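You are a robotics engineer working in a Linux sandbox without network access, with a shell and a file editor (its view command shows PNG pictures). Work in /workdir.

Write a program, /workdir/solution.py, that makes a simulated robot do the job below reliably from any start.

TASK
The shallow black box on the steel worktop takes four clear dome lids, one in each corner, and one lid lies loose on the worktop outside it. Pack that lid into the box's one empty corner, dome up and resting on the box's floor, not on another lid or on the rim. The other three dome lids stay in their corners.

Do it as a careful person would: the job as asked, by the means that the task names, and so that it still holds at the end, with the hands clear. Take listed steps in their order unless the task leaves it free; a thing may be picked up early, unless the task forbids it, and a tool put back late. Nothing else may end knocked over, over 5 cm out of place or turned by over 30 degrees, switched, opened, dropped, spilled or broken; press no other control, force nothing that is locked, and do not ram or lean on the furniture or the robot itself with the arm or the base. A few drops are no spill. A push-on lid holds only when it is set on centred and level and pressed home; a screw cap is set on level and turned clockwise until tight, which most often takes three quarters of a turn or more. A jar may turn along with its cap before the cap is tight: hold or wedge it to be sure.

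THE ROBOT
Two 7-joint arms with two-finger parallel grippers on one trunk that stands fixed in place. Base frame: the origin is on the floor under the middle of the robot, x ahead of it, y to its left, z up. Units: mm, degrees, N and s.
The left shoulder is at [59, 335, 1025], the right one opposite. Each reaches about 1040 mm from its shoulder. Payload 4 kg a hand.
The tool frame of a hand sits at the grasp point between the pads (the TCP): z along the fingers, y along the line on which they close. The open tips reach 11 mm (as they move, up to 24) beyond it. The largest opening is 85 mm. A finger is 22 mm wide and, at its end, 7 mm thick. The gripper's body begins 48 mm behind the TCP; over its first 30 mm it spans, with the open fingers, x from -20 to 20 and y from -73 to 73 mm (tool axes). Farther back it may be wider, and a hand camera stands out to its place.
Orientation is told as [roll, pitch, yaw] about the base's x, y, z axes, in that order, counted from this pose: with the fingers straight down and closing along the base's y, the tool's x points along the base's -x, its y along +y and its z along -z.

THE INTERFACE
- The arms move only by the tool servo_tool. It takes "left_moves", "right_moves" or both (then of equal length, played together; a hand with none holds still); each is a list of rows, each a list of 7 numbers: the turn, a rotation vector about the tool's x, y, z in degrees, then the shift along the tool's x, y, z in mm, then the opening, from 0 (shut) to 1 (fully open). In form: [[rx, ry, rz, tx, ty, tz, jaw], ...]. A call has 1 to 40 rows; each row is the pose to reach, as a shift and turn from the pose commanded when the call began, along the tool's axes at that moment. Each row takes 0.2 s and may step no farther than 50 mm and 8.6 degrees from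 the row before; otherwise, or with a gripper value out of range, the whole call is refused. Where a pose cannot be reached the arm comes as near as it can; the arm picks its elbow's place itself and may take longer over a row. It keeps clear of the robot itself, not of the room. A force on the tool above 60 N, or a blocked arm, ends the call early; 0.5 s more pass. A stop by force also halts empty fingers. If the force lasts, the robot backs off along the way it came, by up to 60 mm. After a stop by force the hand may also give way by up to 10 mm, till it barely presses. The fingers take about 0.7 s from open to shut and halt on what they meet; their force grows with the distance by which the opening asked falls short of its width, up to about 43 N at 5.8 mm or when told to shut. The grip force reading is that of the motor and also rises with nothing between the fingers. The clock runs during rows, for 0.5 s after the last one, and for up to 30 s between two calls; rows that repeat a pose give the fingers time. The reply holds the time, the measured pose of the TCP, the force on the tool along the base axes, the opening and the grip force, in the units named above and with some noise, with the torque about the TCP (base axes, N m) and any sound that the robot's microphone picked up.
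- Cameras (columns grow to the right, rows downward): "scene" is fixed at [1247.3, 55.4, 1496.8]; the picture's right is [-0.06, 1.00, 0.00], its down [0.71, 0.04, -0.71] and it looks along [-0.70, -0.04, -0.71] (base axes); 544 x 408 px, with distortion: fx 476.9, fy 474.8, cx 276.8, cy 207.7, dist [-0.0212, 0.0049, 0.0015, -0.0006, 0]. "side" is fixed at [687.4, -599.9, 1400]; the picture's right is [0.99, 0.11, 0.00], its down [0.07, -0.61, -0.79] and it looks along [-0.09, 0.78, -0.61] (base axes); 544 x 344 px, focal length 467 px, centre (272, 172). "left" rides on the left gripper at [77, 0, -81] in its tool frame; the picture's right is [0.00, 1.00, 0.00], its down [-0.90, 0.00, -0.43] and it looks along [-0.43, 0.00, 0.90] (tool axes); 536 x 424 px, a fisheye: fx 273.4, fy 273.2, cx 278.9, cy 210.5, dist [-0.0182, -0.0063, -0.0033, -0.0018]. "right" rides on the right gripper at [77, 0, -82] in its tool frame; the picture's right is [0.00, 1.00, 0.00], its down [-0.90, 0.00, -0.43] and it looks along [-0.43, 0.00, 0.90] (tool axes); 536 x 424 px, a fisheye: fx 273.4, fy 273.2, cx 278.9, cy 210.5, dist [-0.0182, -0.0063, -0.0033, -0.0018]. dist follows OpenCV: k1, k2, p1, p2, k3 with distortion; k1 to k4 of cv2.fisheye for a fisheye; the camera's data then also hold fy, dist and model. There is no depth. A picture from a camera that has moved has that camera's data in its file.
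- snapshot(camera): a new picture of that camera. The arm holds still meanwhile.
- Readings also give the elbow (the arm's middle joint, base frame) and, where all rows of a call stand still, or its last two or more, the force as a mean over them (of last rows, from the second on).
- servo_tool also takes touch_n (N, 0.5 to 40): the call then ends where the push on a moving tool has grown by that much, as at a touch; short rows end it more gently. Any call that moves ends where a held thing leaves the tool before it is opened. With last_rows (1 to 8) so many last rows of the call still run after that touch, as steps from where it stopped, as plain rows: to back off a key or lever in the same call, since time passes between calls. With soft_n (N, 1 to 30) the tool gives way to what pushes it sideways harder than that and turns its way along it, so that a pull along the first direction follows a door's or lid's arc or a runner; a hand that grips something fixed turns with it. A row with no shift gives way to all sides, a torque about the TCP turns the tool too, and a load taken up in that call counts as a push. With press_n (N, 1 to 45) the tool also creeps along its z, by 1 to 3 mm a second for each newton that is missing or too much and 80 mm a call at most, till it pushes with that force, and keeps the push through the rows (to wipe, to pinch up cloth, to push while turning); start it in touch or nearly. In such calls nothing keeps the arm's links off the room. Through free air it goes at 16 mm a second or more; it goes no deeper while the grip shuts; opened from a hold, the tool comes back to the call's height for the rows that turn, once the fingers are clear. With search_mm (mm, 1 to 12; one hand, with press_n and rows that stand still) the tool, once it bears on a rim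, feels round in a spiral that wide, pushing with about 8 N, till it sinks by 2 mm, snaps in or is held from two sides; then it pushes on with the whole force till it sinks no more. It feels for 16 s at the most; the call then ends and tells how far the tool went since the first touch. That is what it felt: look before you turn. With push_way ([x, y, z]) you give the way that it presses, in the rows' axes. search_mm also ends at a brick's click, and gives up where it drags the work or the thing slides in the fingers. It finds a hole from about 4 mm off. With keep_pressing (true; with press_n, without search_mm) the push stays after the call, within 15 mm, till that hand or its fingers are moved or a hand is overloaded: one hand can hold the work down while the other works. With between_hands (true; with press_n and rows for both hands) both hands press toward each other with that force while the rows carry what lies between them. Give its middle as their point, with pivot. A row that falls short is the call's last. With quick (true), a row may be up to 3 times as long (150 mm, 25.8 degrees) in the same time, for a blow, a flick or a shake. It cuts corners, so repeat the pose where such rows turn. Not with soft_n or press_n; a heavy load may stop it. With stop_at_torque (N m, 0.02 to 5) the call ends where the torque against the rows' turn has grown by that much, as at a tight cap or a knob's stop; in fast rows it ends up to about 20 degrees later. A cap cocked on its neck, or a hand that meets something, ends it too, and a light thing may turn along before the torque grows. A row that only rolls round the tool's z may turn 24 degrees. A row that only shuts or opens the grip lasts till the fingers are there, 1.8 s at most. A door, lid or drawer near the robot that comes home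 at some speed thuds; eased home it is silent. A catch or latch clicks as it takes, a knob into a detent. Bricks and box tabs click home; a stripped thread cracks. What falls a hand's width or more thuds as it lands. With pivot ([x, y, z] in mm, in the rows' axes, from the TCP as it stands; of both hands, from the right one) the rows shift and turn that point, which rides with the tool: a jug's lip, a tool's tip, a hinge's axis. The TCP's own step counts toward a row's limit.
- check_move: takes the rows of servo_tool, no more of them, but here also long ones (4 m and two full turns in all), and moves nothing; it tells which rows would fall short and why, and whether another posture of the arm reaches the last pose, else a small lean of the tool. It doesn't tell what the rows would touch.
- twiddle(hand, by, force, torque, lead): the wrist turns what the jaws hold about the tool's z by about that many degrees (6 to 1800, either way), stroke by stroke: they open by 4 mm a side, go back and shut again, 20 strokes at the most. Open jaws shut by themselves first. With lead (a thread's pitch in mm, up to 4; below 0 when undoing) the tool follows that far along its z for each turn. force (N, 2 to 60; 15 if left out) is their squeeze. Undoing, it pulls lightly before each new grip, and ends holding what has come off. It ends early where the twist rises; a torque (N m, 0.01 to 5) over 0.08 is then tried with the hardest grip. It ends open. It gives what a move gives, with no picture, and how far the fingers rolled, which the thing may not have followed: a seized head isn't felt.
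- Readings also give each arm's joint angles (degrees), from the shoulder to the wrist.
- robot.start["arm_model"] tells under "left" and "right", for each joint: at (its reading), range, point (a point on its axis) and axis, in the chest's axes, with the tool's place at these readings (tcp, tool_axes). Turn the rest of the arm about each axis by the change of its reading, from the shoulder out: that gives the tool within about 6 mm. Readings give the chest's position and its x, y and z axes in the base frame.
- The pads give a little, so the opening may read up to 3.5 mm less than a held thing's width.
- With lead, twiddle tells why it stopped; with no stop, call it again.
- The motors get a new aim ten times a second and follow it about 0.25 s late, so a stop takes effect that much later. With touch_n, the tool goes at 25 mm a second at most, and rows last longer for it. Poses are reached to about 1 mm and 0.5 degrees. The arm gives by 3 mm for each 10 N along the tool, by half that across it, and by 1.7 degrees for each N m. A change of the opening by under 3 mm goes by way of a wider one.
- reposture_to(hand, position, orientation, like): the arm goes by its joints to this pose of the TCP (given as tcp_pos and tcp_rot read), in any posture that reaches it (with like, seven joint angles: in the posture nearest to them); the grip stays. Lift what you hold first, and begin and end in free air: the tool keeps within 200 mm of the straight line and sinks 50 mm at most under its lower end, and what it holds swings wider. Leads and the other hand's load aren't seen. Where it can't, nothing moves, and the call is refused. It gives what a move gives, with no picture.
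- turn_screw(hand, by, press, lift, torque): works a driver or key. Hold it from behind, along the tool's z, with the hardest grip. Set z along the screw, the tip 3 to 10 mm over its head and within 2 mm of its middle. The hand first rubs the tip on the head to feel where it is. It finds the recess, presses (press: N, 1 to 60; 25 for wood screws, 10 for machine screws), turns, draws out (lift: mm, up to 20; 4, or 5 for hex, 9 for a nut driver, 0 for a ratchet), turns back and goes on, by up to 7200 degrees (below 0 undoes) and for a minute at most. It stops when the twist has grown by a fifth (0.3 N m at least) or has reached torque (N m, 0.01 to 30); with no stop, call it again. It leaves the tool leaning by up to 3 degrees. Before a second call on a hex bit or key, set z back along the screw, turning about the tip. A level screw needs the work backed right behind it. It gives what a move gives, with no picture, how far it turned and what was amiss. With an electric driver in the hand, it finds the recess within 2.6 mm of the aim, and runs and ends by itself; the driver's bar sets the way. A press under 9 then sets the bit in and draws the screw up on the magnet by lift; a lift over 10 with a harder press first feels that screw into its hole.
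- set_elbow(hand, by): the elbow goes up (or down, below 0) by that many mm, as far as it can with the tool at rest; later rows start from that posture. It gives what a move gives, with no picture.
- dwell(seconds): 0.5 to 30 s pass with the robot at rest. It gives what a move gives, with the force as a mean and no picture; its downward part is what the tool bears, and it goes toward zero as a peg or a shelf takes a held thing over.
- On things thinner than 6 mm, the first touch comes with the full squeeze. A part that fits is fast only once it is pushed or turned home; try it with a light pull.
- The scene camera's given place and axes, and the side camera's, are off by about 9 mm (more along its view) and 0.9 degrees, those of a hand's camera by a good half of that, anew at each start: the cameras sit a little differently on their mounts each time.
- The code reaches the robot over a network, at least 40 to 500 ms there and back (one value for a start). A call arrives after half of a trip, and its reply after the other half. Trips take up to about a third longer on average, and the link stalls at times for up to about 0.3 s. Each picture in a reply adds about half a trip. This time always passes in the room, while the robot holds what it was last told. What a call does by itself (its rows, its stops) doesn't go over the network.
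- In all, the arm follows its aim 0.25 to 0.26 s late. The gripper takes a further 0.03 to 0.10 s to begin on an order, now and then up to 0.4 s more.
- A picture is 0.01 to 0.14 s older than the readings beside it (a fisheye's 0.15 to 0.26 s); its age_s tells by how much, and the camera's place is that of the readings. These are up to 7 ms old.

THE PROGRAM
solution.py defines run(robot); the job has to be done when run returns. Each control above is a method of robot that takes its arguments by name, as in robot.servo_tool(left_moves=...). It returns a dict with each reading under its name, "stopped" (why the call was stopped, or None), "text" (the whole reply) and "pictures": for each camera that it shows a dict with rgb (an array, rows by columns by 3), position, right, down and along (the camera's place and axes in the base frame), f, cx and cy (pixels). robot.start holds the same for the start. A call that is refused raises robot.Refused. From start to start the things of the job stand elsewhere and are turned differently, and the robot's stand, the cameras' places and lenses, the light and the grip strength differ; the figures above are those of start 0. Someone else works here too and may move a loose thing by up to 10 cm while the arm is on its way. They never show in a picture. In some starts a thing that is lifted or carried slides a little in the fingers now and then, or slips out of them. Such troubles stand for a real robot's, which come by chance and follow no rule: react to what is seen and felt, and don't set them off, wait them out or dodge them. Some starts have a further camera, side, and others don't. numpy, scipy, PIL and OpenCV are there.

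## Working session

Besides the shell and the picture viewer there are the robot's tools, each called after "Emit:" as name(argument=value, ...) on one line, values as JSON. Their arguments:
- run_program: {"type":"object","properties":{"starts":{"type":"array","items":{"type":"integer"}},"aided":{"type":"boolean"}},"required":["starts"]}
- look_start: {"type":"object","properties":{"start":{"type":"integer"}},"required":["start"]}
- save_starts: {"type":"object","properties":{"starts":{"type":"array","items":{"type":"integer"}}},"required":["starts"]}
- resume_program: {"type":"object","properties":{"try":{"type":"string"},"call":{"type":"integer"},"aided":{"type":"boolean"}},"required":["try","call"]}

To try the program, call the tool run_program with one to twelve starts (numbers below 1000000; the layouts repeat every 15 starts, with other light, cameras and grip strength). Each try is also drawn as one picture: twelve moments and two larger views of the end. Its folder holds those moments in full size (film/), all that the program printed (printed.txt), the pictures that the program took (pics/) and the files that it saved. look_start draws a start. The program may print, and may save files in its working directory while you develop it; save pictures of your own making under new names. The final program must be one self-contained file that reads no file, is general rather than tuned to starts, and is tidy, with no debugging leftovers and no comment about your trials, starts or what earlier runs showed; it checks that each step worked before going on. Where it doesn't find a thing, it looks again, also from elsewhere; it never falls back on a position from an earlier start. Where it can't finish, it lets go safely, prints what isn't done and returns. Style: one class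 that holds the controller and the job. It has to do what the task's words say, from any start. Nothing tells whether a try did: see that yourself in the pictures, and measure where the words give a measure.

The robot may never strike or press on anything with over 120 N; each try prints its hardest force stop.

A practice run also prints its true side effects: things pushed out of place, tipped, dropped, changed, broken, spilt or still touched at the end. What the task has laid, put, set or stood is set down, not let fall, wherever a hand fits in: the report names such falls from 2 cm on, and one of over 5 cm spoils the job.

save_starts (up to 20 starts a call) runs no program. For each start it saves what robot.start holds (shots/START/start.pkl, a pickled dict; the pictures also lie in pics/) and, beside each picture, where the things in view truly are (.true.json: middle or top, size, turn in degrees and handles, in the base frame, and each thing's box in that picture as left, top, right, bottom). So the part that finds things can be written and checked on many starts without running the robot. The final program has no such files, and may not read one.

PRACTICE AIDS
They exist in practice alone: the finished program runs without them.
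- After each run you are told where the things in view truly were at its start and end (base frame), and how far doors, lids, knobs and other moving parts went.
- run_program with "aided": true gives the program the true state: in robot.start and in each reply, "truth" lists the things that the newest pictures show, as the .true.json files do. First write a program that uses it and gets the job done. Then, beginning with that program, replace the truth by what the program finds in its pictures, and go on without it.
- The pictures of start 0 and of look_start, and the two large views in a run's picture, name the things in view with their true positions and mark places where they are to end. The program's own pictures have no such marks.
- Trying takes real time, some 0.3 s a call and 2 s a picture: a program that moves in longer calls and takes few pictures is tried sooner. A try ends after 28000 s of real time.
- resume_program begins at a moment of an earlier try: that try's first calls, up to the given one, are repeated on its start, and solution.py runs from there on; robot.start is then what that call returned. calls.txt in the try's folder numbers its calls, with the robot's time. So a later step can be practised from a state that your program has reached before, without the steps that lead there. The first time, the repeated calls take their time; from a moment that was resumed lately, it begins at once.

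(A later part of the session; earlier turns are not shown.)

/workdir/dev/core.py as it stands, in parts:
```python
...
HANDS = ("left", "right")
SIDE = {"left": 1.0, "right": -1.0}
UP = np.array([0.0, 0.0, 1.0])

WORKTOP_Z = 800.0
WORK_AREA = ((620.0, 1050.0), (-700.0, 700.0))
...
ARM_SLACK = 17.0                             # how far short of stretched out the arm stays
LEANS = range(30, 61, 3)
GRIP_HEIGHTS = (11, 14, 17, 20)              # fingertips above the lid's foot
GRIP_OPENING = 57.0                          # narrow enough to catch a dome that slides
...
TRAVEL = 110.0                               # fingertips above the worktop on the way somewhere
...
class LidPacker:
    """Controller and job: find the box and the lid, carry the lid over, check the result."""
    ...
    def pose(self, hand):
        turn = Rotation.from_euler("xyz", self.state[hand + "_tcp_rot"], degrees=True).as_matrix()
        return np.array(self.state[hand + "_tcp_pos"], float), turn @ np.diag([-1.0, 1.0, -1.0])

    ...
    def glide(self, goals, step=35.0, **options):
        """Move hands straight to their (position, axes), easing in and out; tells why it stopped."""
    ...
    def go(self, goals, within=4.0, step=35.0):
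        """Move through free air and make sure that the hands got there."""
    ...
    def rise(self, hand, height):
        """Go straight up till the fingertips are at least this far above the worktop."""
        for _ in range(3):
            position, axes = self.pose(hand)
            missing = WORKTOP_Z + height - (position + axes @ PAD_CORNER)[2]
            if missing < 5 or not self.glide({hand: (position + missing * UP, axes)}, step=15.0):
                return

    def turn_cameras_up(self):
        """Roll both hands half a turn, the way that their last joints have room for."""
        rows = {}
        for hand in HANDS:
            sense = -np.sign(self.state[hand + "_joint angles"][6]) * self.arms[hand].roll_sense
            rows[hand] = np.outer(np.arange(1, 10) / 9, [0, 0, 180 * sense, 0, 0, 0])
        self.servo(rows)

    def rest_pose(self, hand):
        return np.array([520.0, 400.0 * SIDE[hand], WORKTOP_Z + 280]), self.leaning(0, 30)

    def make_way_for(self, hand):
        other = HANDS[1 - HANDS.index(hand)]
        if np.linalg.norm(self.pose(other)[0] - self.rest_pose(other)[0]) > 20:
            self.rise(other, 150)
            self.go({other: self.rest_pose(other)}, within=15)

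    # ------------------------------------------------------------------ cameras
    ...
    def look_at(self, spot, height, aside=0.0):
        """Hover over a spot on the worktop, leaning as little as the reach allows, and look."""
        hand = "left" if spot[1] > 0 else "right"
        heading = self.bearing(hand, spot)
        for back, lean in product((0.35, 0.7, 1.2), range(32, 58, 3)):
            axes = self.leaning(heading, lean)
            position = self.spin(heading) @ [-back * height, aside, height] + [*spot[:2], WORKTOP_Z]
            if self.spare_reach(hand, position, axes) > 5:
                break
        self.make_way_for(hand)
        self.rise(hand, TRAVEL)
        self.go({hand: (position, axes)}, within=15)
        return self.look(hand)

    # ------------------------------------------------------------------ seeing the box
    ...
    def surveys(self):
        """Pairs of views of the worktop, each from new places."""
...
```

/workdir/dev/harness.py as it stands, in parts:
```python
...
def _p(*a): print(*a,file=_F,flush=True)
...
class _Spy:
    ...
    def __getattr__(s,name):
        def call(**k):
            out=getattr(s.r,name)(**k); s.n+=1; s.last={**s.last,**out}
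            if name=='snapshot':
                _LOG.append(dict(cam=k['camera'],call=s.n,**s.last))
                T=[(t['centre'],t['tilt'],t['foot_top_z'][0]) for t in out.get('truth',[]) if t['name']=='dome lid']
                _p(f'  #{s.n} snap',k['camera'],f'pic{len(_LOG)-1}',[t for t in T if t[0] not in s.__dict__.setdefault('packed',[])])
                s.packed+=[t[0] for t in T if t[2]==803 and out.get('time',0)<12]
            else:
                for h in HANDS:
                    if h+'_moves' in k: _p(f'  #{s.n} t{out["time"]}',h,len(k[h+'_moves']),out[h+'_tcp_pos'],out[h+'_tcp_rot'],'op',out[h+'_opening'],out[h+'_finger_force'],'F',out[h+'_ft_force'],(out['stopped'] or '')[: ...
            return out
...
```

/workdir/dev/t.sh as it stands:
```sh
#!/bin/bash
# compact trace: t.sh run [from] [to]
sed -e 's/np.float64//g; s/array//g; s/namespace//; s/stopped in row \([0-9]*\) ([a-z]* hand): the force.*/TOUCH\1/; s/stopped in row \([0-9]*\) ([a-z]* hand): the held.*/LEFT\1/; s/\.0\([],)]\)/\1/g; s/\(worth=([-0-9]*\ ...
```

```bash
cd /workdir; cp dev/core.py dev/core_v7.py; python3 - <<'EOF'
import re
p='dev/core.py'; s=open(p).read()
s=s.replace('''UP = np.array([0.0, 0.0, 1.0])
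''','''UP = np.array([0.0, 0.0, 1.0])
FINGERS_DOWN = np.diag([-1.0, 1.0, -1.0])    # the tool's axes at roll, pitch and yaw 0
''')
s=s.replace('''LEANS = range(30, 61, 3)
''','''EASY_POSTURE = [0, 30, 0, 90, 0, 40, 0]      # joint angles with room to turn either way
LEANS = range(30, 61, 3)
''')
s=s.replace('''turn @ np.diag([-1.0, 1.0, -1.0])''','''turn @ FINGERS_DOWN''')
s=s.replace('''    def make_way_for(self, hand):
        other = HANDS[1 - HANDS.index(hand)]
        if np.linalg.norm(self.pose(other)[0] - self.rest_pose(other)[0]) > 20:
            self.rise(other, 150)
            self.go({other: self.rest_pose(other)}, within=15)
''','''    def ease_arm(self, hand):
        """Take an arm that is bent backward, or near the end of a joint, to an easier posture."""
        angles = np.array(self.state[hand + "_joint angles"])
        if angles[1::2].min() > -2 and np.abs(angles).max() < 150:
            return
        position, axes = self.rest_pose(hand)
        self.rise(hand, 150)
        self.glide({hand: (position, axes)})
        turn = Rotation.from_matrix(axes @ FINGERS_DOWN).as_euler("xyz", degrees=True)
        self.state = self.robot.reposture_to(hand=hand, position=position.tolist(),
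                                             orientation=turn.tolist(), like=EASY_POSTURE)

    def make_ready(self, hand):
        """Let the other hand make way, and see that this one can move freely."""
        other = HANDS[1 - HANDS.index(hand)]
        if np.linalg.norm(self.pose(other)[0] - self.rest_pose(other)[0]) > 20:
            self.rise(other, 150)
            self.go({other: self.rest_pose(other)}, within=15)
        self.ease_arm(hand)
''')
s=s.replace('self.make_way_for(hand)','self.make_ready(hand)')
s=s.replace('''            self.rise(hand, TRAVEL)

    def corner_fault''','''            self.rise(hand, TRAVEL)
            self.ease_arm(hand)

    def corner_fault''')
open(p,'w').write(s)
h=open('dev/harness.py').read()
if 'reposture' not in h:
    h=h.replace('''            else:
                for h in HANDS:''','''            elif name=='reposture_to': _p(f'  #{s.n} t{out["time"]} REPOSTURE',k['hand'],out[k['hand']+'_tcp_pos'],out[k['hand']+'_tcp_rot'],out[k['hand']+'_joint angles'],out['stopped'])
            else:
                for h in HANDS:''')
    open('dev/harness.py','w').write(h)
EOF
diff dev/core_v7.py dev/core.py; cat dev/core.py dev/harness.py > solution.py
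python3 - <<'EOF'
import pickle,glob,numpy as np
lo=[]
for d in sorted(glob.glob('/workdir/runs/0[12]*_start*')):
    try: L=pickle.load(open(d+'/log.pkl','rb'))
    except Exception: continue
    if len(L)<4 or 'left_joint angles' not in L[0]: continue
    J=np.array([l[h+'_joint angles'] for l in L[1:] for h in ('left','right')])
    lo.append((J[:,1].min(),J[:,5].min(),np.abs(J).max(),d[-12:]))
print(sorted(lo)[:6]); print(sorted(lo,key=lambda x:x[1])[:4]); print(sorted(lo,key=lambda x:-x[2])[:5]); print(len(lo))
EOF
```

```text
18a19
> FINGERS_DOWN = np.diag([-1.0, 1.0, -1.0])    # the tool's axes at roll, pitch and yaw 0
41a43
> EASY_POSTURE = [0, 30, 0, 90, 0, 40, 0]      # joint angles with room to turn either way
178c180
<         return np.array(self.state[hand + "_tcp_pos"], float), turn @ np.diag([-1.0, 1.0, -1.0])
---
>         return np.array(self.state[hand + "_tcp_pos"], float), turn @ FINGERS_DOWN
254c256,269
<     def make_way_for(self, hand):
---
>     def ease_arm(self, hand):
>         """Take an arm that is bent backward, or near the end of a joint, to an easier posture."""
>         angles = np.array(self.state[hand + "_joint angles"])
>         if angles[1::2].min() > -2 and np.abs(angles).max() < 150:
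>             return
>         position, axes = self.rest_pose(hand)
>         self.rise(hand, 150)
>         self.glide({hand: (position, axes)})
>         turn = Rotation.from_matrix(axes @ FINGERS_DOWN).as_euler("xyz", degrees=True)
>         self.state = self.robot.reposture_to(hand=hand, position=position.tolist(),
>                                              orientation=turn.tolist(), like=EASY_POSTURE)
> 
>     def make_ready(self, hand):
>         """Let the other hand make way, and see that this one can move freely."""
258a274
>         self.ease_arm(hand)
403c419
<         self.make_way_for(hand)
---
>         self.make_ready(hand)
841c857
<         self.make_way_for(hand)
---
>         self.make_ready(hand)
1023a1040
>             self.ease_arm(hand)
[(np.float64(-63.2), np.float64(41.1), np.float64(156.1), '024_start163'), (np.float64(-1.1), np.float64(39.3), np.float64(108.6), '/017_start14'), (np.float64(-0.3), np.float64(43.4), np.float64(107.9), 's/020_start0'), (np.float64(0.2), np.float64(39.0), np.float64(107.8), '024_start118'), (np.float64(0.3), np.float64(12.5), np.float64(108.0), 's/021_start7'), (np.float64(0.4), np.float64(23.4), np.float64(107.9), '/020_start14')]
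[(np.float64(0.3), np.float64(12.5), np.float64(108.0), 's/021_start7'), (np.float64(13.7), np.float64(22.3), np.float64(114.8), 's/018_start1'), (np.float64(1.1), np.float64(23.3), np.float64(108.9), 's/020_start1'), (np.float64(0.4), np.float64(23.4), np.float64(107.9), '/020_start14')]
[(np.float64(-63.2), np.float64(41.1), np.float64(156.1), '024_start163'), (np.float64(13.7), np.float64(22.3), np.float64(114.8), 's/018_start1'), (np.float64(0.4), np.float64(32.2), np.float64(114.1), '/023_start13'), (np.float64(1.1), np.float64(23.3), np.float64(108.9), 's/020_start1'), (np.float64(-1.1), np.float64(39.3), np.float64(108.6), '/017_start14')]
91
```

Emit:
run_program(starts=[163], aided=true)

```text
start 163: the program ran to its end; ended at 119 s after 49 calls; force stops 0; side effects: none; picture: runs/026_start163/film.png
truly, at the start (base frame, mm): dome lid middle [812.0, -91.0, 822.0], turned -71.0 degrees; lid caddy middle [830.0, 290.0, 818.0], turned -159.0 degrees
truly, at the end (base frame, mm): dome lid middle [867.0, 354.0, 825.0], turned -70.0 degrees; lid caddy middle [830.0, 290.0, 818.0], turned -159.0 degrees; dome lid middle [761.0, 316.0, 825.0], turned -159.0 degrees; dome lid middle [797.0, 223.0, 825.0], turned -159.0 degrees
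truly, parts that move: kettle switch turns from 0 (shut) to 14 (open) degrees: 0 at the start, 0 to 0 on the way, 0 at the end; kettle lid turns from 0 (shut) to 82 (open) degrees: -0 at the start, -0 to -0 on the way, -0 at the end
Done: a lid stands in each corner of the box.
```

```bash
cd /workdir; dev/t.sh 026_start163 | head -70
```

```text
 #1 t3.4 left 9 [382.3, 254.5, 1120.9] [0.1, 0.1, -179.7] op 85.4 0.1 F [-0.1, 0, 0] 
 #1 t3.4 right 9 [438.3, -136.4, 1064.1] [0, 0.3, 179.8] op 85.1 0.0 F [0.2, 0, 0.1] 
 #2 t5.8 left 9 [519.8, 401.7, 1080.3] [0.2, 29.9, 179.6] op 85.4 0.2 F [0.2, 0.1, -0.9] 
 #3 t12.8 REPOSTURE left [520.3, 400.2, 1079.8] [-0.2, 29.9, 179.9] [87.9, -2.5, 101, 107.6, -6.2, 42.9, 17.3] None
 #4 t15.6 left 11 [690.4, 230.2, 1081.3] [0.3, 40.2, -180] op 85.4 0.1 F [-0.3, -1.2, 0] 
 #4 t15.6 right 11 [690.3, -232.4, 1079.5] [0, 39.8, -179.9] op 85.1 0.2 F [0.4, -0.1, -0.2] 
 #5 snap left pic1 [([812, -91, 822], 0, 800), ([797, 223, 825], 0, 803), ([761, 316, 825], 0, 803), ([899, 264, 825], 0, 803)]
 #6 snap right pic2 [([812, -91, 822], 0, 800)]
 #7 t20.6 right 10 [518.8, -397.1, 1079.1] [-0.2, 30.2, 179.9] op 85.1 0.0 F [-0.6, 0.6, -0.1] 
 #8 t23.2 left 10 [517.8, 399.3, 1080.3] [-0.1, 30, -179.8] op 85.4 0.0 F [-0.1, 0, -0.1] 
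 #9 t29.1 REPOSTURE left [520.6, 399.9, 1080.4] [0, 29.9, -179.8] [88, -2.3, 101.2, 107.6, -6.6, 42.9, 17.3] None
 #10 t32.0 left 11 [755, 295.5, 1021.2] [0, 31.9, 177.5] op 85.4 0.1 F [0.9, -0.5, 0.5] 
 #11 snap left pic3 [([812, -91, 822], 0, 800)]
view_box_from_above (True, ([831.4, 291.6, 21.4]), {1: ([-55.4, 50.6, 3. ]), 2: ([-55.4, -50.8, 3. ]), 3: ([ 56.2, -50.9, 3. ])})
 #12 t38.7 left 11 [519.6, 400.3, 1077.3] [0, 30.2, 179.4] op 85.4 0.0 F [-0.6, 0.4, 0.1] 
 #13 t42.4 right 15 [777.4, -149.1, 968.2] [0.1, 31.7, -161.9] op 85.1 0.1 F [-0.4, -0.2, 0.1] 
 #14 snap right pic4 [([812, -91, 822], 0, 800)]
 #15 t44.4 right 5 [748.1, -63.4, 971.1] [-0.2, 32.1, -162] op 85.1 0.1 F [0.5, 0, -0.4] 
 #16 snap right pic5 [([812, -91, 822], 0, 800)]
confirm_lid (([814.9, -89. , 800. ]), ([ 0., 0., 100.]))
plan_grip (hand='left', lean=33, height=11, spot=None, worth=(-1.0))
 #17 t53.2 right 17 [520.5, -399.9, 1082.6] [-0.2, 30.3, -179.9] op 85.1 0.0 F [0.1, 0.3, -0.6] 
 #18 t54.4 left 3 [519.6, 400.4, 1080.3] [0, 30.2, -179.6] op 85.4 0.0 F [-0.1, 0.5, 0.1] 
 #19 t60.1 REPOSTURE left [519.8, 399.9, 1080] [-0.3, 29.9, 179.7] [-21.9, 2.2, -9.3, 105.8, -8.4, 43, 17.6] None
 #20 t67.3 left 33 [819.9, -90, 892.3] [0.4, 33.3, 150.3] op 85.4 0.1 F [-0.1, 0, -0.8] 
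 #21 snap left pic6 [([812, -91, 822], 0, 800)]
 #22 t69.4 left 3 [813.9, -91.6, 890.1] [-0.2, 32.9, 150] op 85.4 0.0 F [0, 0.6, -0.5] 
 #23 snap left pic7 [([812, -91, 822], 0, 800)]
hover_over_lid [812. -90. 800.]
 #24 t71.8 left 5 [815.3, -91.1, 866.5] [-0.2, 33, 150] op 85.4 0.0 F [0.3, -0.1, 0.3] 
 #25 snap left pic8 [([812, -91, 822], 0, 800)]
 #26 t75.3 left 12 [814.4, -92.4, 825.2] [-0.2, 32.9, 150] op 85.4 0.0 F [-0.4, -0.4, 0.3] 
 #27 t76.7 left 2 [814.4, -92.3, 825.8] [0.3, 33, 150.3] op 80.4 42.1 F [0, 0.3, 1] 
pick_up (hand='left', lean=33, height=11, spot=None, worth=(-1.0), heading=-30, offset=([-16.9, -0. , 19.8]), width=80.4, droop=(0))
plan_way [([ -14.5, -165.4, 3. ]), ([0., 0., 3.]), ([54.9, 48.4, 3. ])]
 #28 t78.2 left 4 [813.6, -92.1, 843] [0.5, 33, 150.3] op 80.4 42.1 F [-0.4, 0, -0.2] 
 #29 t81.7 left 14 [881.2, 128.9, 845.4] [-0.5, 33.4, -161.4] op 80.4 42.1 F [-0.7, -0.6, 0.9] 
 #30 snap left pic9 [([879, 128, 842], 0, 820)]
follow_box [830.9 291.4 21.2]
 #31 t83.9 left 6 [881.2, 128.3, 878.9] [0, 33.1, -161.2] op 80.4 41.3 F [0.2, -0.1, -0.4] 
 #32 t85.7 left 3 [875, 154, 878.6] [0, 33.1, -160.2] op 80.4 41.9 F [-0.4, -0.7, 0.4] 
 #33 t87.4 left 3 [867.6, 175.7, 879.6] [-0.1, 33.1, -159.8] op 80.4 41.9 F [0.5, 0.2, 0.4] 
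 #34 t89.2 left 3 [860.8, 199.3, 878.8] [-0.1, 33.1, -159.8] op 80.4 42.0 F [-0.2, -0.3, -0.7] 
 #35 t90.9 left 3 [856, 222.1, 878.5] [0.2, 32.8, -159.9] op 80.4 41.9 F [0.4, -0.5, -0.8] 
 #36 t92.9 left 3 [846.7, 245.7, 878.4] [-0.2, 33.2, -160.2] op 80.4 41.8 F [-0.5, 0.3, 0.3] 
 #37 t94.7 left 3 [841.5, 269.9, 878.6] [0.2, 32.8, -160] op 80.4 41.8 F [-0.9, 0.1, -0.6] 
 #38 t96.5 left 3 [835.3, 292.3, 879.5] [0.2, 32.9, -160] op 80.4 41.3 F [0.8, 0.2, -1.3] 
 #39 t100.2 left 4 [867.6, 359.3, 868.6] [-0.2, 33.2, -160.2] op 80.4 41.4 F [-0.1, 0.4, -0.4] 
 #40 t103.3 left 12 [868.1, 354, 869.1] [-0.1, 32.8, 150] op 80.4 41.7 F [0.5, -0.3, -0.6] 
 #41 snap left pic10 [([866, 355, 865], 1, 843)]
follow_box [830.7 290. 21.2]
look_into_corner (([-16.9, -0. , 19.8]), ([55.8, 48.8, 43.3]), ([54.9, 48.4, 3. ]))
 #42 t106.6 left 10 [867.7, 353.6, 835.9] [-0.1, 32.8, 150] op 80.4 41.8 F [-0.4, -0.3, -0.1] 
 #43 t108.8 left 11 [869.9, 353.9, 828.8] [-0.2, 32.9, 150] op 80.4 41.7 F [0.8, -0.4, 0.1] TOUCH8
lower_onto (np.True_, ([866.9, 355.7, 803. ]))
 #44 t110.0 left 2 [868.7, 353.2, 828.8] [-0.2, 32.9, 150] op 85.2 0.1 F [-0.2, 1, 0] 
 #45 t112.0 left 7 [869, 353.6, 890.9] [-0.2, 32.9, 150] op 85.2 0.0 F [-0.2, 0.2, 0] 
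put_into_corner 
work_round False
 #46 t113.4 left 4 [868.9, 353.9, 924.7] [-0.2, 32.9, 150] op 85.2 0.0 F [-0.5, 1.1, 0.4] 
 #47 t115.4 left 7 [753, 295.2, 1020.7] [0.4, 31.8, 177.3] op 85.2 0.0 F [0.2, -0.1, 0.1] 
 #48 snap left pic11 [([867, 354, 825], 0, 803)]
view_box_from_above (True, ([830.5, 290.3, 21.2]), {0: ([58.8, 46.9, 3. ]), 1: ([-55.3, 50.6, 3. ]), 2: ([-55.3, -50.9, 3. ]), 3: ([ 56.1, -50.8, 3. ])})
work_round True
 #49 t119.1 left 11 [520.7, 398.3, 1081.1] [-0.2, 30.4, 179.9] op 85.2 0.0 F [0.7, -0.7, -0.5] 
 #49 t119.1 right 11 [519.5, -399.9, 1080.2] [-0.2, 30.3, -179.9] op 85.1 0.0 F [0.1, 0.5, 0.3] 
```

View /workdir/runs/026_start163/film.png

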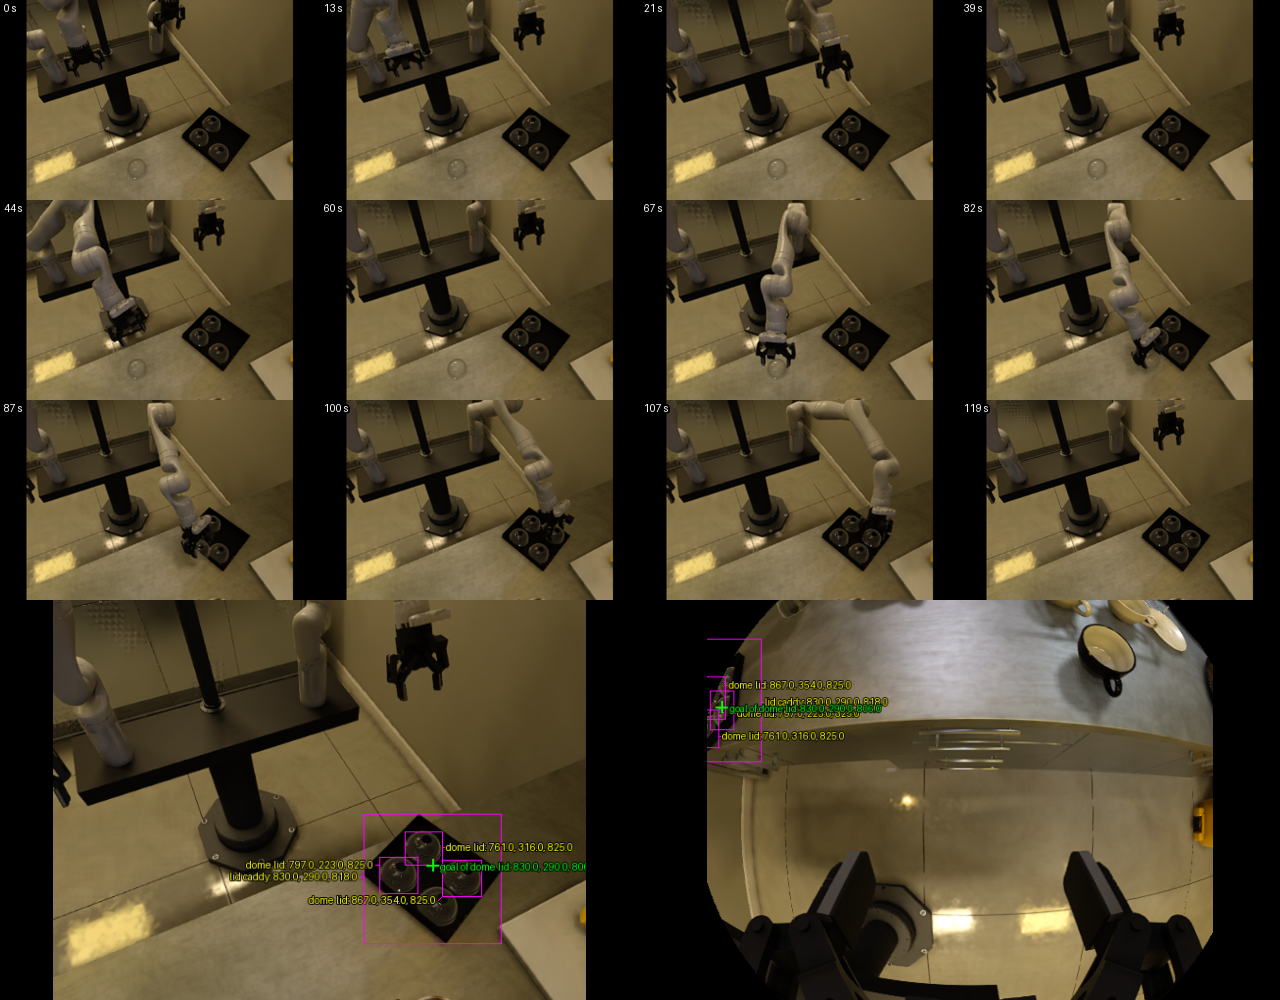

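```bash
cd /workdir; python3 - <<'EOF'
p='dev/core.py'; s=open(p).read()
s=s.replace('''EASY_POSTURE = [0, 30, 0, 90, 0, 40, 0]      # joint angles with room to turn either way
''','''REST_POSTURE = [65, 20, 100, 105, -40, 55, 50]   # joint angles with room to turn either way
''').replace('like=EASY_POSTURE','like=REST_POSTURE')
open(p,'w').write(s)
EOF
cat dev/core.py dev/harness.py > solution.py
cat > dev/x_rep.py <<'EOF'

def run(robot):
    s=LidPacker(robot)
    s.turn_cameras_up()
    for hand in HANDS:
        print(hand, s.state[hand+'_joint angles'])
        position, axes = s.rest_pose(hand)
        s.glide({hand: (position, axes)})
        turn = Rotation.from_matrix(axes @ FINGERS_DOWN).as_euler("xyz", degrees=True)
        s.state = robot.reposture_to(hand=hand, position=position.tolist(), orientation=turn.tolist(), like=REST_POSTURE)
        print(' ->', s.state[hand+'_joint angles'], s.state['time'], s.state['stopped'])
    next(s.surveys())
    for hand in HANDS: print(hand, s.state[hand+'_joint angles'])
EOF
cat dev/core.py dev/x_rep.py > solution.py
```

```text
(no output)
```

Emit:
run_program(starts=[163,2,12], aided=true)

```text
start 163: the program ran to its end; ended at 17 s after 8 calls; force stops 0; side effects: none; picture: runs/027_start163/film.png
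truly, at the start (base frame, mm): dome lid middle [812.0, -91.0, 822.0], turned -71.0 degrees; lid caddy middle [830.0, 290.0, 818.0], turned -159.0 degrees
truly, at the end (base frame, mm): dome lid middle [812.0, -91.0, 822.0], turned -71.0 degrees; lid caddy middle [830.0, 290.0, 818.0], turned -159.0 degrees; dome lid middle [797.0, 223.0, 825.0], turned -159.0 degrees; dome lid middle [761.0, 316.0, 825.0], turned -159.0 degrees; dome lid middle [899.0, 264.0, 825.0], turned -159.0 degrees; kettle switch middle [1057.0, -167.0, 838.0], turned to 0.0 degrees (shut 0.0, open 14.0)
truly, parts that move: kettle switch turns from 0 (shut) to 14 (open) degrees: 0 at the start, 0 to 0 on the way, 0 at the end
left [122.1, -2.3, 109.4, 92.0, 2.1, 87.1, -12.9]
 -> [67.5, 16.7, 100.6, 107.9, -39.4, 53.5, 47.7] 8.9 None
right [76.7, 33.2, 85.1, 85.9, -33.0, 90.6, 7.2]
 -> [67.4, 16.8, 100.6, 107.9, -39.4, 53.4, 47.7] 13.2 None
left [59.3, 37.2, 79.8, 90.4, -56.4, 47.8, 31.4]
right [59.2, 37.2, 80.0, 90.3, -56.3, 48.1, 31.3]

start 2: the program ran to its end; ended at 30 s after 8 calls; force stops 0; side effects: none; picture: runs/027_start2/film.png
truly, at the start (base frame, mm): dome lid middle [803.0, -130.0, 822.0], turned -83.0 degrees; lid caddy middle [773.0, 253.0, 818.0], turned -176.0 degrees; dome lid middle [715.0, 299.0, 825.0], turned -176.0 degrees; dome lid middle [722.0, 199.0, 825.0], turned -176.0 degrees; dome lid middle [831.0, 207.0, 825.0], turned -176.0 degrees; coffee cup middle [761.0, -587.0, 834.0], turned -178.0 degrees
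truly, at the end (base frame, mm): dome lid middle [803.0, -130.0, 822.0], turned -83.0 degrees; lid caddy middle [773.0, 253.0, 818.0], turned -176.0 degrees; dome lid middle [722.0, 199.0, 825.0], turned -176.0 degrees; dome lid middle [715.0, 299.0, 825.0], turned -176.0 degrees; dome lid middle [831.0, 207.0, 825.0], turned -176.0 degrees; coffee dripper middle [1049.0, 116.0, 946.0], turned -160.0 degrees; kettle switch middle [1007.0, -117.0, 838.0], turned to 0.0 degrees (shut 0.0, open 14.0); kettle lid middle [1115.0, -139.0, 1015.0], turned to -0.0 degrees (shut 0.0, open 82.0); coffee cup middle [761.0, -587.0, 834.0], turned -178.0 degrees; glass coffee server middle [1045.0, 108.0, 856.0], turned -140.0 degrees
truly, parts that move: kettle switch turns from 0 (shut) to 14 (open) degrees: 0 at the start, 0 to 0 on the way, 0 at the end; kettle lid turns from 0 (shut) to 82 (open) degrees: -0 at the start, -0 to -0 on the way, -0 at the end
left [-41.3, 45.2, -80.7, 81.0, 44.4, 89.6, -35.6]
 -> [66.9, 16.7, 100.3, 107.7, -39.4, 53.8, 47.7] 15.2 None
right [-77.0, 44.2, -80.1, 76.4, 43.4, 92.9, 3.6]
 -> [67.4, 16.5, 100.3, 107.8, -39.1, 53.4, 47.5] 27.3 None
left [59.4, 37.6, 80.4, 90.5, -57.1, 47.7, 32.0]
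right [59.4, 37.1, 80.1, 90.7, -56.8, 47.6, 31.7]

start 12: the program ran to its end; ended at 21 s after 8 calls; force stops 0; side effects: none; picture: runs/027_start12/film.png
truly, at the start (base frame, mm): dome lid middle [802.0, 63.0, 822.0], turned -37.0 degrees; lid caddy middle [832.0, 321.0, 818.0], turned 94.0 degrees; dome lid middle [779.0, 373.0, 825.0], turned 94.0 degrees; dome lid middle [786.0, 263.0, 825.0], turned 94.0 degrees
truly, at the end (base frame, mm): dome lid middle [802.0, 63.0, 822.0], turned -37.0 degrees; lid caddy middle [832.0, 321.0, 818.0], turned 94.0 degrees; dome lid middle [786.0, 263.0, 825.0], turned 94.0 degrees; dome lid middle [779.0, 373.0, 825.0], turned 94.0 degrees; dome lid middle [878.0, 379.0, 825.0], turned 94.0 degrees
left [-46.0, 23.6, -58.7, 80.1, 20.1, 87.2, -11.3]
 -> [66.8, 16.4, 99.8, 107.5, -38.9, 53.7, 47.5] 13.8 None
right [59.3, 41.3, 75.4, 75.9, -39.8, 91.1, 10.4]
 -> [67.3, 16.8, 100.6, 107.8, -39.4, 53.7, 48.0] 17.7 None
left [59.4, 37.5, 80.4, 90.5, -56.9, 47.7, 31.5]
right [59.3, 37.1, 80.3, 90.8, -57.4, 47.6, 32.2]
```

```bash
cd /workdir; cat dev/core.py dev/harness.py > solution.py
```

```text
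(no output)
```

Emit:
run_program(starts=[195,196,197,198,199,200,201,202,203,204,205,206], aided=true)

```text
start 195: the program ran to its end; ended at 538 s after 202 calls; force stops 0; side effects: none; picture: runs/028_start195/film.png
truly, at the start (base frame, mm): dome lid middle [820.0, -122.0, 822.0], turned -117.0 degrees; lid caddy middle [802.0, 164.0, 818.0], turned 2.0 degrees; dome lid middle [745.0, 212.0, 825.0], turned 2.0 degrees
truly, at the end (base frame, mm): dome lid middle [754.0, 144.0, 825.0], turned 124.0 degrees; lid caddy middle [803.0, 163.0, 818.0], turned 2.0 degrees; dome lid middle [745.0, 217.0, 825.0], turned 2.0 degrees; coffee cup middle [761.0, -637.0, 834.0], turned -178.0 degrees
truly, parts that move: kettle switch turns from 0 (shut) to 14 (open) degrees: 0 at the start, 0 to 0 on the way, 0 at the end; kettle lid turns from 0 (shut) to 82 (open) degrees: -0 at the start, -0 to -0 on the way, -0 at the end
Slip: the lid slid in the fingers
Slip: the lid slipped out of the fingers
Setback: the lid slipped out of the fingers
Setback: the loose lid was not found
Setback: the loose lid was not found
Setback: the loose lid was not found
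Setback: the loose lid was not found
Setback: the loose lid was not found
Setback: the loose lid was not found
Not done: the box does not hold a lid in each corner.

start 196: the program ran to its end; ended at 144 s after 65 calls; force stops 0; side effects: none; picture: runs/028_start196/film.png
truly, at the start (base frame, mm): dome lid middle [808.0, -329.0, 822.0], turned -158.0 degrees; lid caddy middle [852.0, 292.0, 818.0], turned -102.0 degrees
truly, at the end (base frame, mm): dome lid middle [817.0, 356.0, 825.0], turned -79.0 degrees; lid caddy middle [852.0, 292.0, 818.0], turned -102.0 degrees; dome lid middle [792.0, 249.0, 825.0], turned -102.0 degrees; coffee cup middle [811.0, -587.0, 834.0], turned -178.0 degrees
truly, parts that move: kettle switch turns from 0 (shut) to 14 (open) degrees: 0 at the start, 0 to 0 on the way, 0 at the end; kettle lid turns from 0 (shut) to 82 (open) degrees: -0 at the start, -0 to -0 on the way, -0 at the end
Done: a lid stands in each corner of the box.

start 197: the program ran to its end; ended at 87 s after 40 calls; force stops 0; side effects: none; picture: runs/028_start197/film.png
truly, at the start (base frame, mm): dome lid middle [803.0, -130.0, 822.0], turned -83.0 degrees; lid caddy middle [773.0, 253.0, 818.0], turned -176.0 degrees; dome lid middle [715.0, 299.0, 825.0], turned -176.0 degrees; dome lid middle [722.0, 199.0, 825.0], turned -176.0 degrees; dome lid middle [831.0, 207.0, 825.0], turned -176.0 degrees
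truly, at the end (base frame, mm): dome lid middle [839.0, 314.0, 825.0], turned -17.0 degrees; lid caddy middle [773.0, 253.0, 818.0], turned -176.0 degrees; dome lid middle [715.0, 299.0, 825.0], turned -176.0 degrees; dome lid middle [722.0, 199.0, 825.0], turned -176.0 degrees; coffee cup middle [761.0, -587.0, 834.0], turned -178.0 degrees; dome lid middle [831.0, 207.0, 825.0], turned -176.0 degrees
truly, parts that move: kettle switch turns from 0 (shut) to 14 (open) degrees: 0 at the start, 0 to 0 on the way, 0 at the end; kettle lid turns from 0 (shut) to 82 (open) degrees: -0 at the start, -0 to -0 on the way, -0 at the end
Slip: the lid slipped out of the fingers
Done: a lid stands in each corner of the box.

start 198: the program ran to its end; ended at 96 s after 37 calls; force stops 0; side effects: none; picture: runs/028_start198/film.png
truly, at the start (base frame, mm): dome lid middle [766.0, -25.0, 822.0], turned -31.0 degrees; lid caddy middle [808.0, 373.0, 818.0], turned 120.0 degrees; dome lid middle [737.0, 395.0, 825.0], turned 120.0 degrees; dome lid middle [793.0, 300.0, 825.0], turned 120.0 degrees; dome lid middle [824.0, 446.0, 825.0], turned 120.0 degrees; coffee cup middle [811.0, -537.0, 834.0], turned -178.0 degrees
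truly, at the end (base frame, mm): dome lid middle [879.0, 349.0, 825.0], turned -17.0 degrees; lid caddy middle [808.0, 373.0, 818.0], turned 120.0 degrees; dome lid middle [737.0, 395.0, 825.0], turned 120.0 degrees; dome lid middle [793.0, 300.0, 825.0], turned 120.0 degrees; dome lid middle [824.0, 446.0, 825.0], turned 120.0 degrees; coffee cup middle [811.0, -537.0, 834.0], turned -178.0 degrees
truly, parts that move: kettle switch turns from 0 (shut) to 14 (open) degrees: 0 at the start, 0 to 0 on the way, 0 at the end; kettle lid turns from 0 (shut) to 82 (open) degrees: -0 at the start, -0 to -0 on the way, -0 at the end
Done: a lid stands in each corner of the box.

start 199: the program ran to its end; ended at 95 s after 40 calls; force stops 0; side effects: none; picture: runs/028_start199/film.png
truly, at the start (base frame, mm): dome lid middle [777.0, -207.0, 822.0], turned 65.0 degrees; lid caddy middle [792.0, 77.0, 818.0], turned 6.0 degrees; dome lid middle [732.0, 120.0, 825.0], turned 6.0 degrees
truly, at the end (base frame, mm): dome lid middle [742.0, 23.0, 825.0], turned 117.0 degrees; lid caddy middle [792.0, 77.0, 818.0], turned 6.0 degrees; dome lid middle [732.0, 120.0, 825.0], turned 6.0 degrees
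truly, parts that move: kettle switch turns from 0 (shut) to 14 (open) degrees: 0 at the start, 0 to 0 on the way, 0 at the end; kettle lid turns from 0 (shut) to 82 (open) degrees: -0 at the start, -0 to -0 on the way, -0 at the end
Done: a lid stands in each corner of the box.

start 200: the program ran to its end; ended at 211 s after 90 calls; force stops 0; side effects: none; picture: runs/028_start200/film.png
truly, at the start (base frame, mm): dome lid middle [853.0, -204.0, 822.0], turned 100.0 degrees; lid caddy middle [901.0, 291.0, 818.0], turned -11.0 degrees
truly, at the end (base frame, mm): dome lid middle [840.0, 254.0, 825.0], turned -178.0 degrees; lid caddy middle [901.0, 291.0, 818.0], turned -11.0 degrees; dome lid middle [857.0, 351.0, 825.0], turned -11.0 degrees; coffee cup middle [861.0, -537.0, 834.0], turned -178.0 degrees
truly, parts that move: kettle switch turns from 0 (shut) to 14 (open) degrees: 0 at the start, 0 to 0 on the way, 0 at the end; kettle lid turns from 0 (shut) to 82 (open) degrees: -0 at the start, -0 to -0 on the way, -0 at the end
Setback: the lid has been moved out of this hand's reach
Done: a lid stands in each corner of the box.

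start 201: the program ran to its end; ended at 150 s after 62 calls; force stops 0; side effects: none; picture: runs/028_start201/film.png
truly, at the start (base frame, mm): dome lid middle [829.0, -258.0, 822.0], turned -46.0 degrees; lid caddy middle [903.0, 309.0, 818.0], turned 6.0 degrees
truly, at the end (base frame, mm): dome lid middle [854.0, 252.0, 825.0], turned -70.0 degrees; lid caddy middle [903.0, 309.0, 818.0], turned 6.0 degrees; dome lid middle [843.0, 353.0, 825.0], turned 6.0 degrees
truly, parts that move: kettle switch turns from 0 (shut) to 14 (open) degrees: 0 at the start, 0 to 0 on the way, 0 at the end; kettle lid turns from 0 (shut) to 82 (open) degrees: -0 at the start, -0 to -0 on the way, -0 at the end
Slip: the lid slid in the fingers
Done: a lid stands in each corner of the box.

start 202: the program ran to its end; ended at 84 s after 34 calls; force stops 0; side effects: none; picture: runs/028_start202/film.png
truly, at the start (base frame, mm): dome lid middle [797.0, -180.0, 822.0], turned -99.0 degrees; lid caddy middle [866.0, 116.0, 818.0], turned 95.0 degrees; dome lid middle [811.0, 166.0, 825.0], turned 95.0 degrees; dome lid middle [821.0, 57.0, 825.0], turned 95.0 degrees
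truly, at the end (base frame, mm): dome lid middle [919.0, 64.0, 825.0], turned -99.0 degrees; lid caddy middle [866.0, 116.0, 818.0], turned 95.0 degrees; dome lid middle [811.0, 166.0, 825.0], turned 95.0 degrees
truly, parts that move: kettle switch turns from 0 (shut) to 14 (open) degrees: 0 at the start, 0 to 0 on the way, 0 at the end; kettle lid turns from 0 (shut) to 82 (open) degrees: -0 at the start, -0 to -0 on the way, -0 at the end
Done: a lid stands in each corner of the box.

start 203: the program ran to its end; ended at 72 s after 34 calls; force stops 0; side effects: none; picture: runs/028_start203/film.png
truly, at the start (base frame, mm): dome lid middle [801.0, -279.0, 822.0], turned 141.0 degrees; lid caddy middle [823.0, -28.0, 818.0], turned 7.0 degrees; dome lid middle [762.0, 15.0, 825.0], turned 7.0 degrees
truly, at the end (base frame, mm): dome lid middle [776.0, -81.0, 825.0], turned -169.0 degrees; lid caddy middle [823.0, -28.0, 818.0], turned 7.0 degrees; coffee cup middle [811.0, -587.0, 834.0], turned -178.0 degrees
truly, parts that move: kettle switch turns from 0 (shut) to 14 (open) degrees: 0 at the start, 0 to 0 on the way, 0 at the end; kettle lid turns from 0 (shut) to 82 (open) degrees: -0 at the start, -0 to -0 on the way, -0 at the end
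Done: a lid stands in each corner of the box.

start 204: the program ran to its end; ended at 195 s after 86 calls; force stops 0; side effects: none; picture: runs/028_start204/film.png
truly, at the start (base frame, mm): dome lid middle [840.0, -368.0, 822.0], turned -126.0 degrees; lid caddy middle [888.0, 62.0, 818.0], turned 124.0 degrees; dome lid middle [816.0, 79.0, 825.0], turned 124.0 degrees
truly, at the end (base frame, mm): dome lid middle [959.0, 44.0, 825.0], turned -84.0 degrees; lid caddy middle [888.0, 62.0, 818.0], turned 124.0 degrees
truly, parts that move: kettle switch turns from 0 (shut) to 14 (open) degrees: 0 at the start, 0 to 0 on the way, 0 at the end; kettle lid turns from 0 (shut) to 82 (open) degrees: -0 at the start, -0 to -0 on the way, -0 at the end
Slip: the lid slipped out of the fingers
Done: a lid stands in each corner of the box.

start 205: the program ran to its end; ended at 180 s after 81 calls; force stops 0; side effects: none; picture: runs/028_start205/film.png
truly, at the start (base frame, mm): dome lid middle [931.0, -135.0, 822.0], turned 10.0 degrees; lid caddy middle [829.0, 334.0, 818.0], turned 123.0 degrees; dome lid middle [757.0, 353.0, 825.0], turned 123.0 degrees; dome lid middle [817.0, 261.0, 825.0], turned 123.0 degrees; dome lid middle [841.0, 407.0, 825.0], turned 123.0 degrees
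truly, at the end (base frame, mm): dome lid middle [899.0, 315.0, 825.0], turned 21.0 degrees; lid caddy middle [829.0, 334.0, 818.0], turned 123.0 degrees; dome lid middle [757.0, 353.0, 825.0], turned 123.0 degrees; dome lid middle [841.0, 407.0, 825.0], turned 123.0 degrees; dome lid middle [817.0, 261.0, 825.0], turned 123.0 degrees; coffee cup middle [811.0, -587.0, 834.0], turned -178.0 degrees
truly, parts that move: kettle switch turns from 0 (shut) to 14 (open) degrees: 0 at the start, 0 to 0 on the way, 0 at the end; kettle lid turns from 0 (shut) to 82 (open) degrees: -0 at the start, -0 to -0 on the way, -0 at the end
Slip: the lid slipped out of the fingers
Done: a lid stands in each corner of the box.

start 206: the program ran to its end; ended at 128 s after 55 calls; force stops 0; side effects: none; picture: runs/028_start206/film.png
truly, at the start (base frame, mm): dome lid middle [777.0, -5.0, 822.0], turned 40.0 degrees; lid caddy middle [837.0, 239.0, 818.0], turned -172.0 degrees; dome lid middle [776.0, 281.0, 825.0], turned -172.0 degrees; dome lid middle [790.0, 182.0, 825.0], turned -172.0 degrees
truly, at the end (base frame, mm): dome lid middle [882.0, 303.0, 825.0], turned 99.0 degrees; lid caddy middle [837.0, 239.0, 818.0], turned -172.0 degrees; dome lid middle [776.0, 281.0, 825.0], turned -172.0 degrees; dome lid middle [790.0, 182.0, 825.0], turned -172.0 degrees; coffee cup middle [811.0, -587.0, 834.0], turned -178.0 degrees
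truly, parts that move: kettle switch turns from 0 (shut) to 14 (open) degrees: 0 at the start, 0 to 0 on the way, 0 at the end; kettle lid turns from 0 (shut) to 82 (open) degrees: -0 at the start, -0 to -0 on the way, -0 at the end
Slip: the lid slipped out of the fingers
Slip: the lid slipped out of the fingers
Done: a lid stands in each corner of the box.
```

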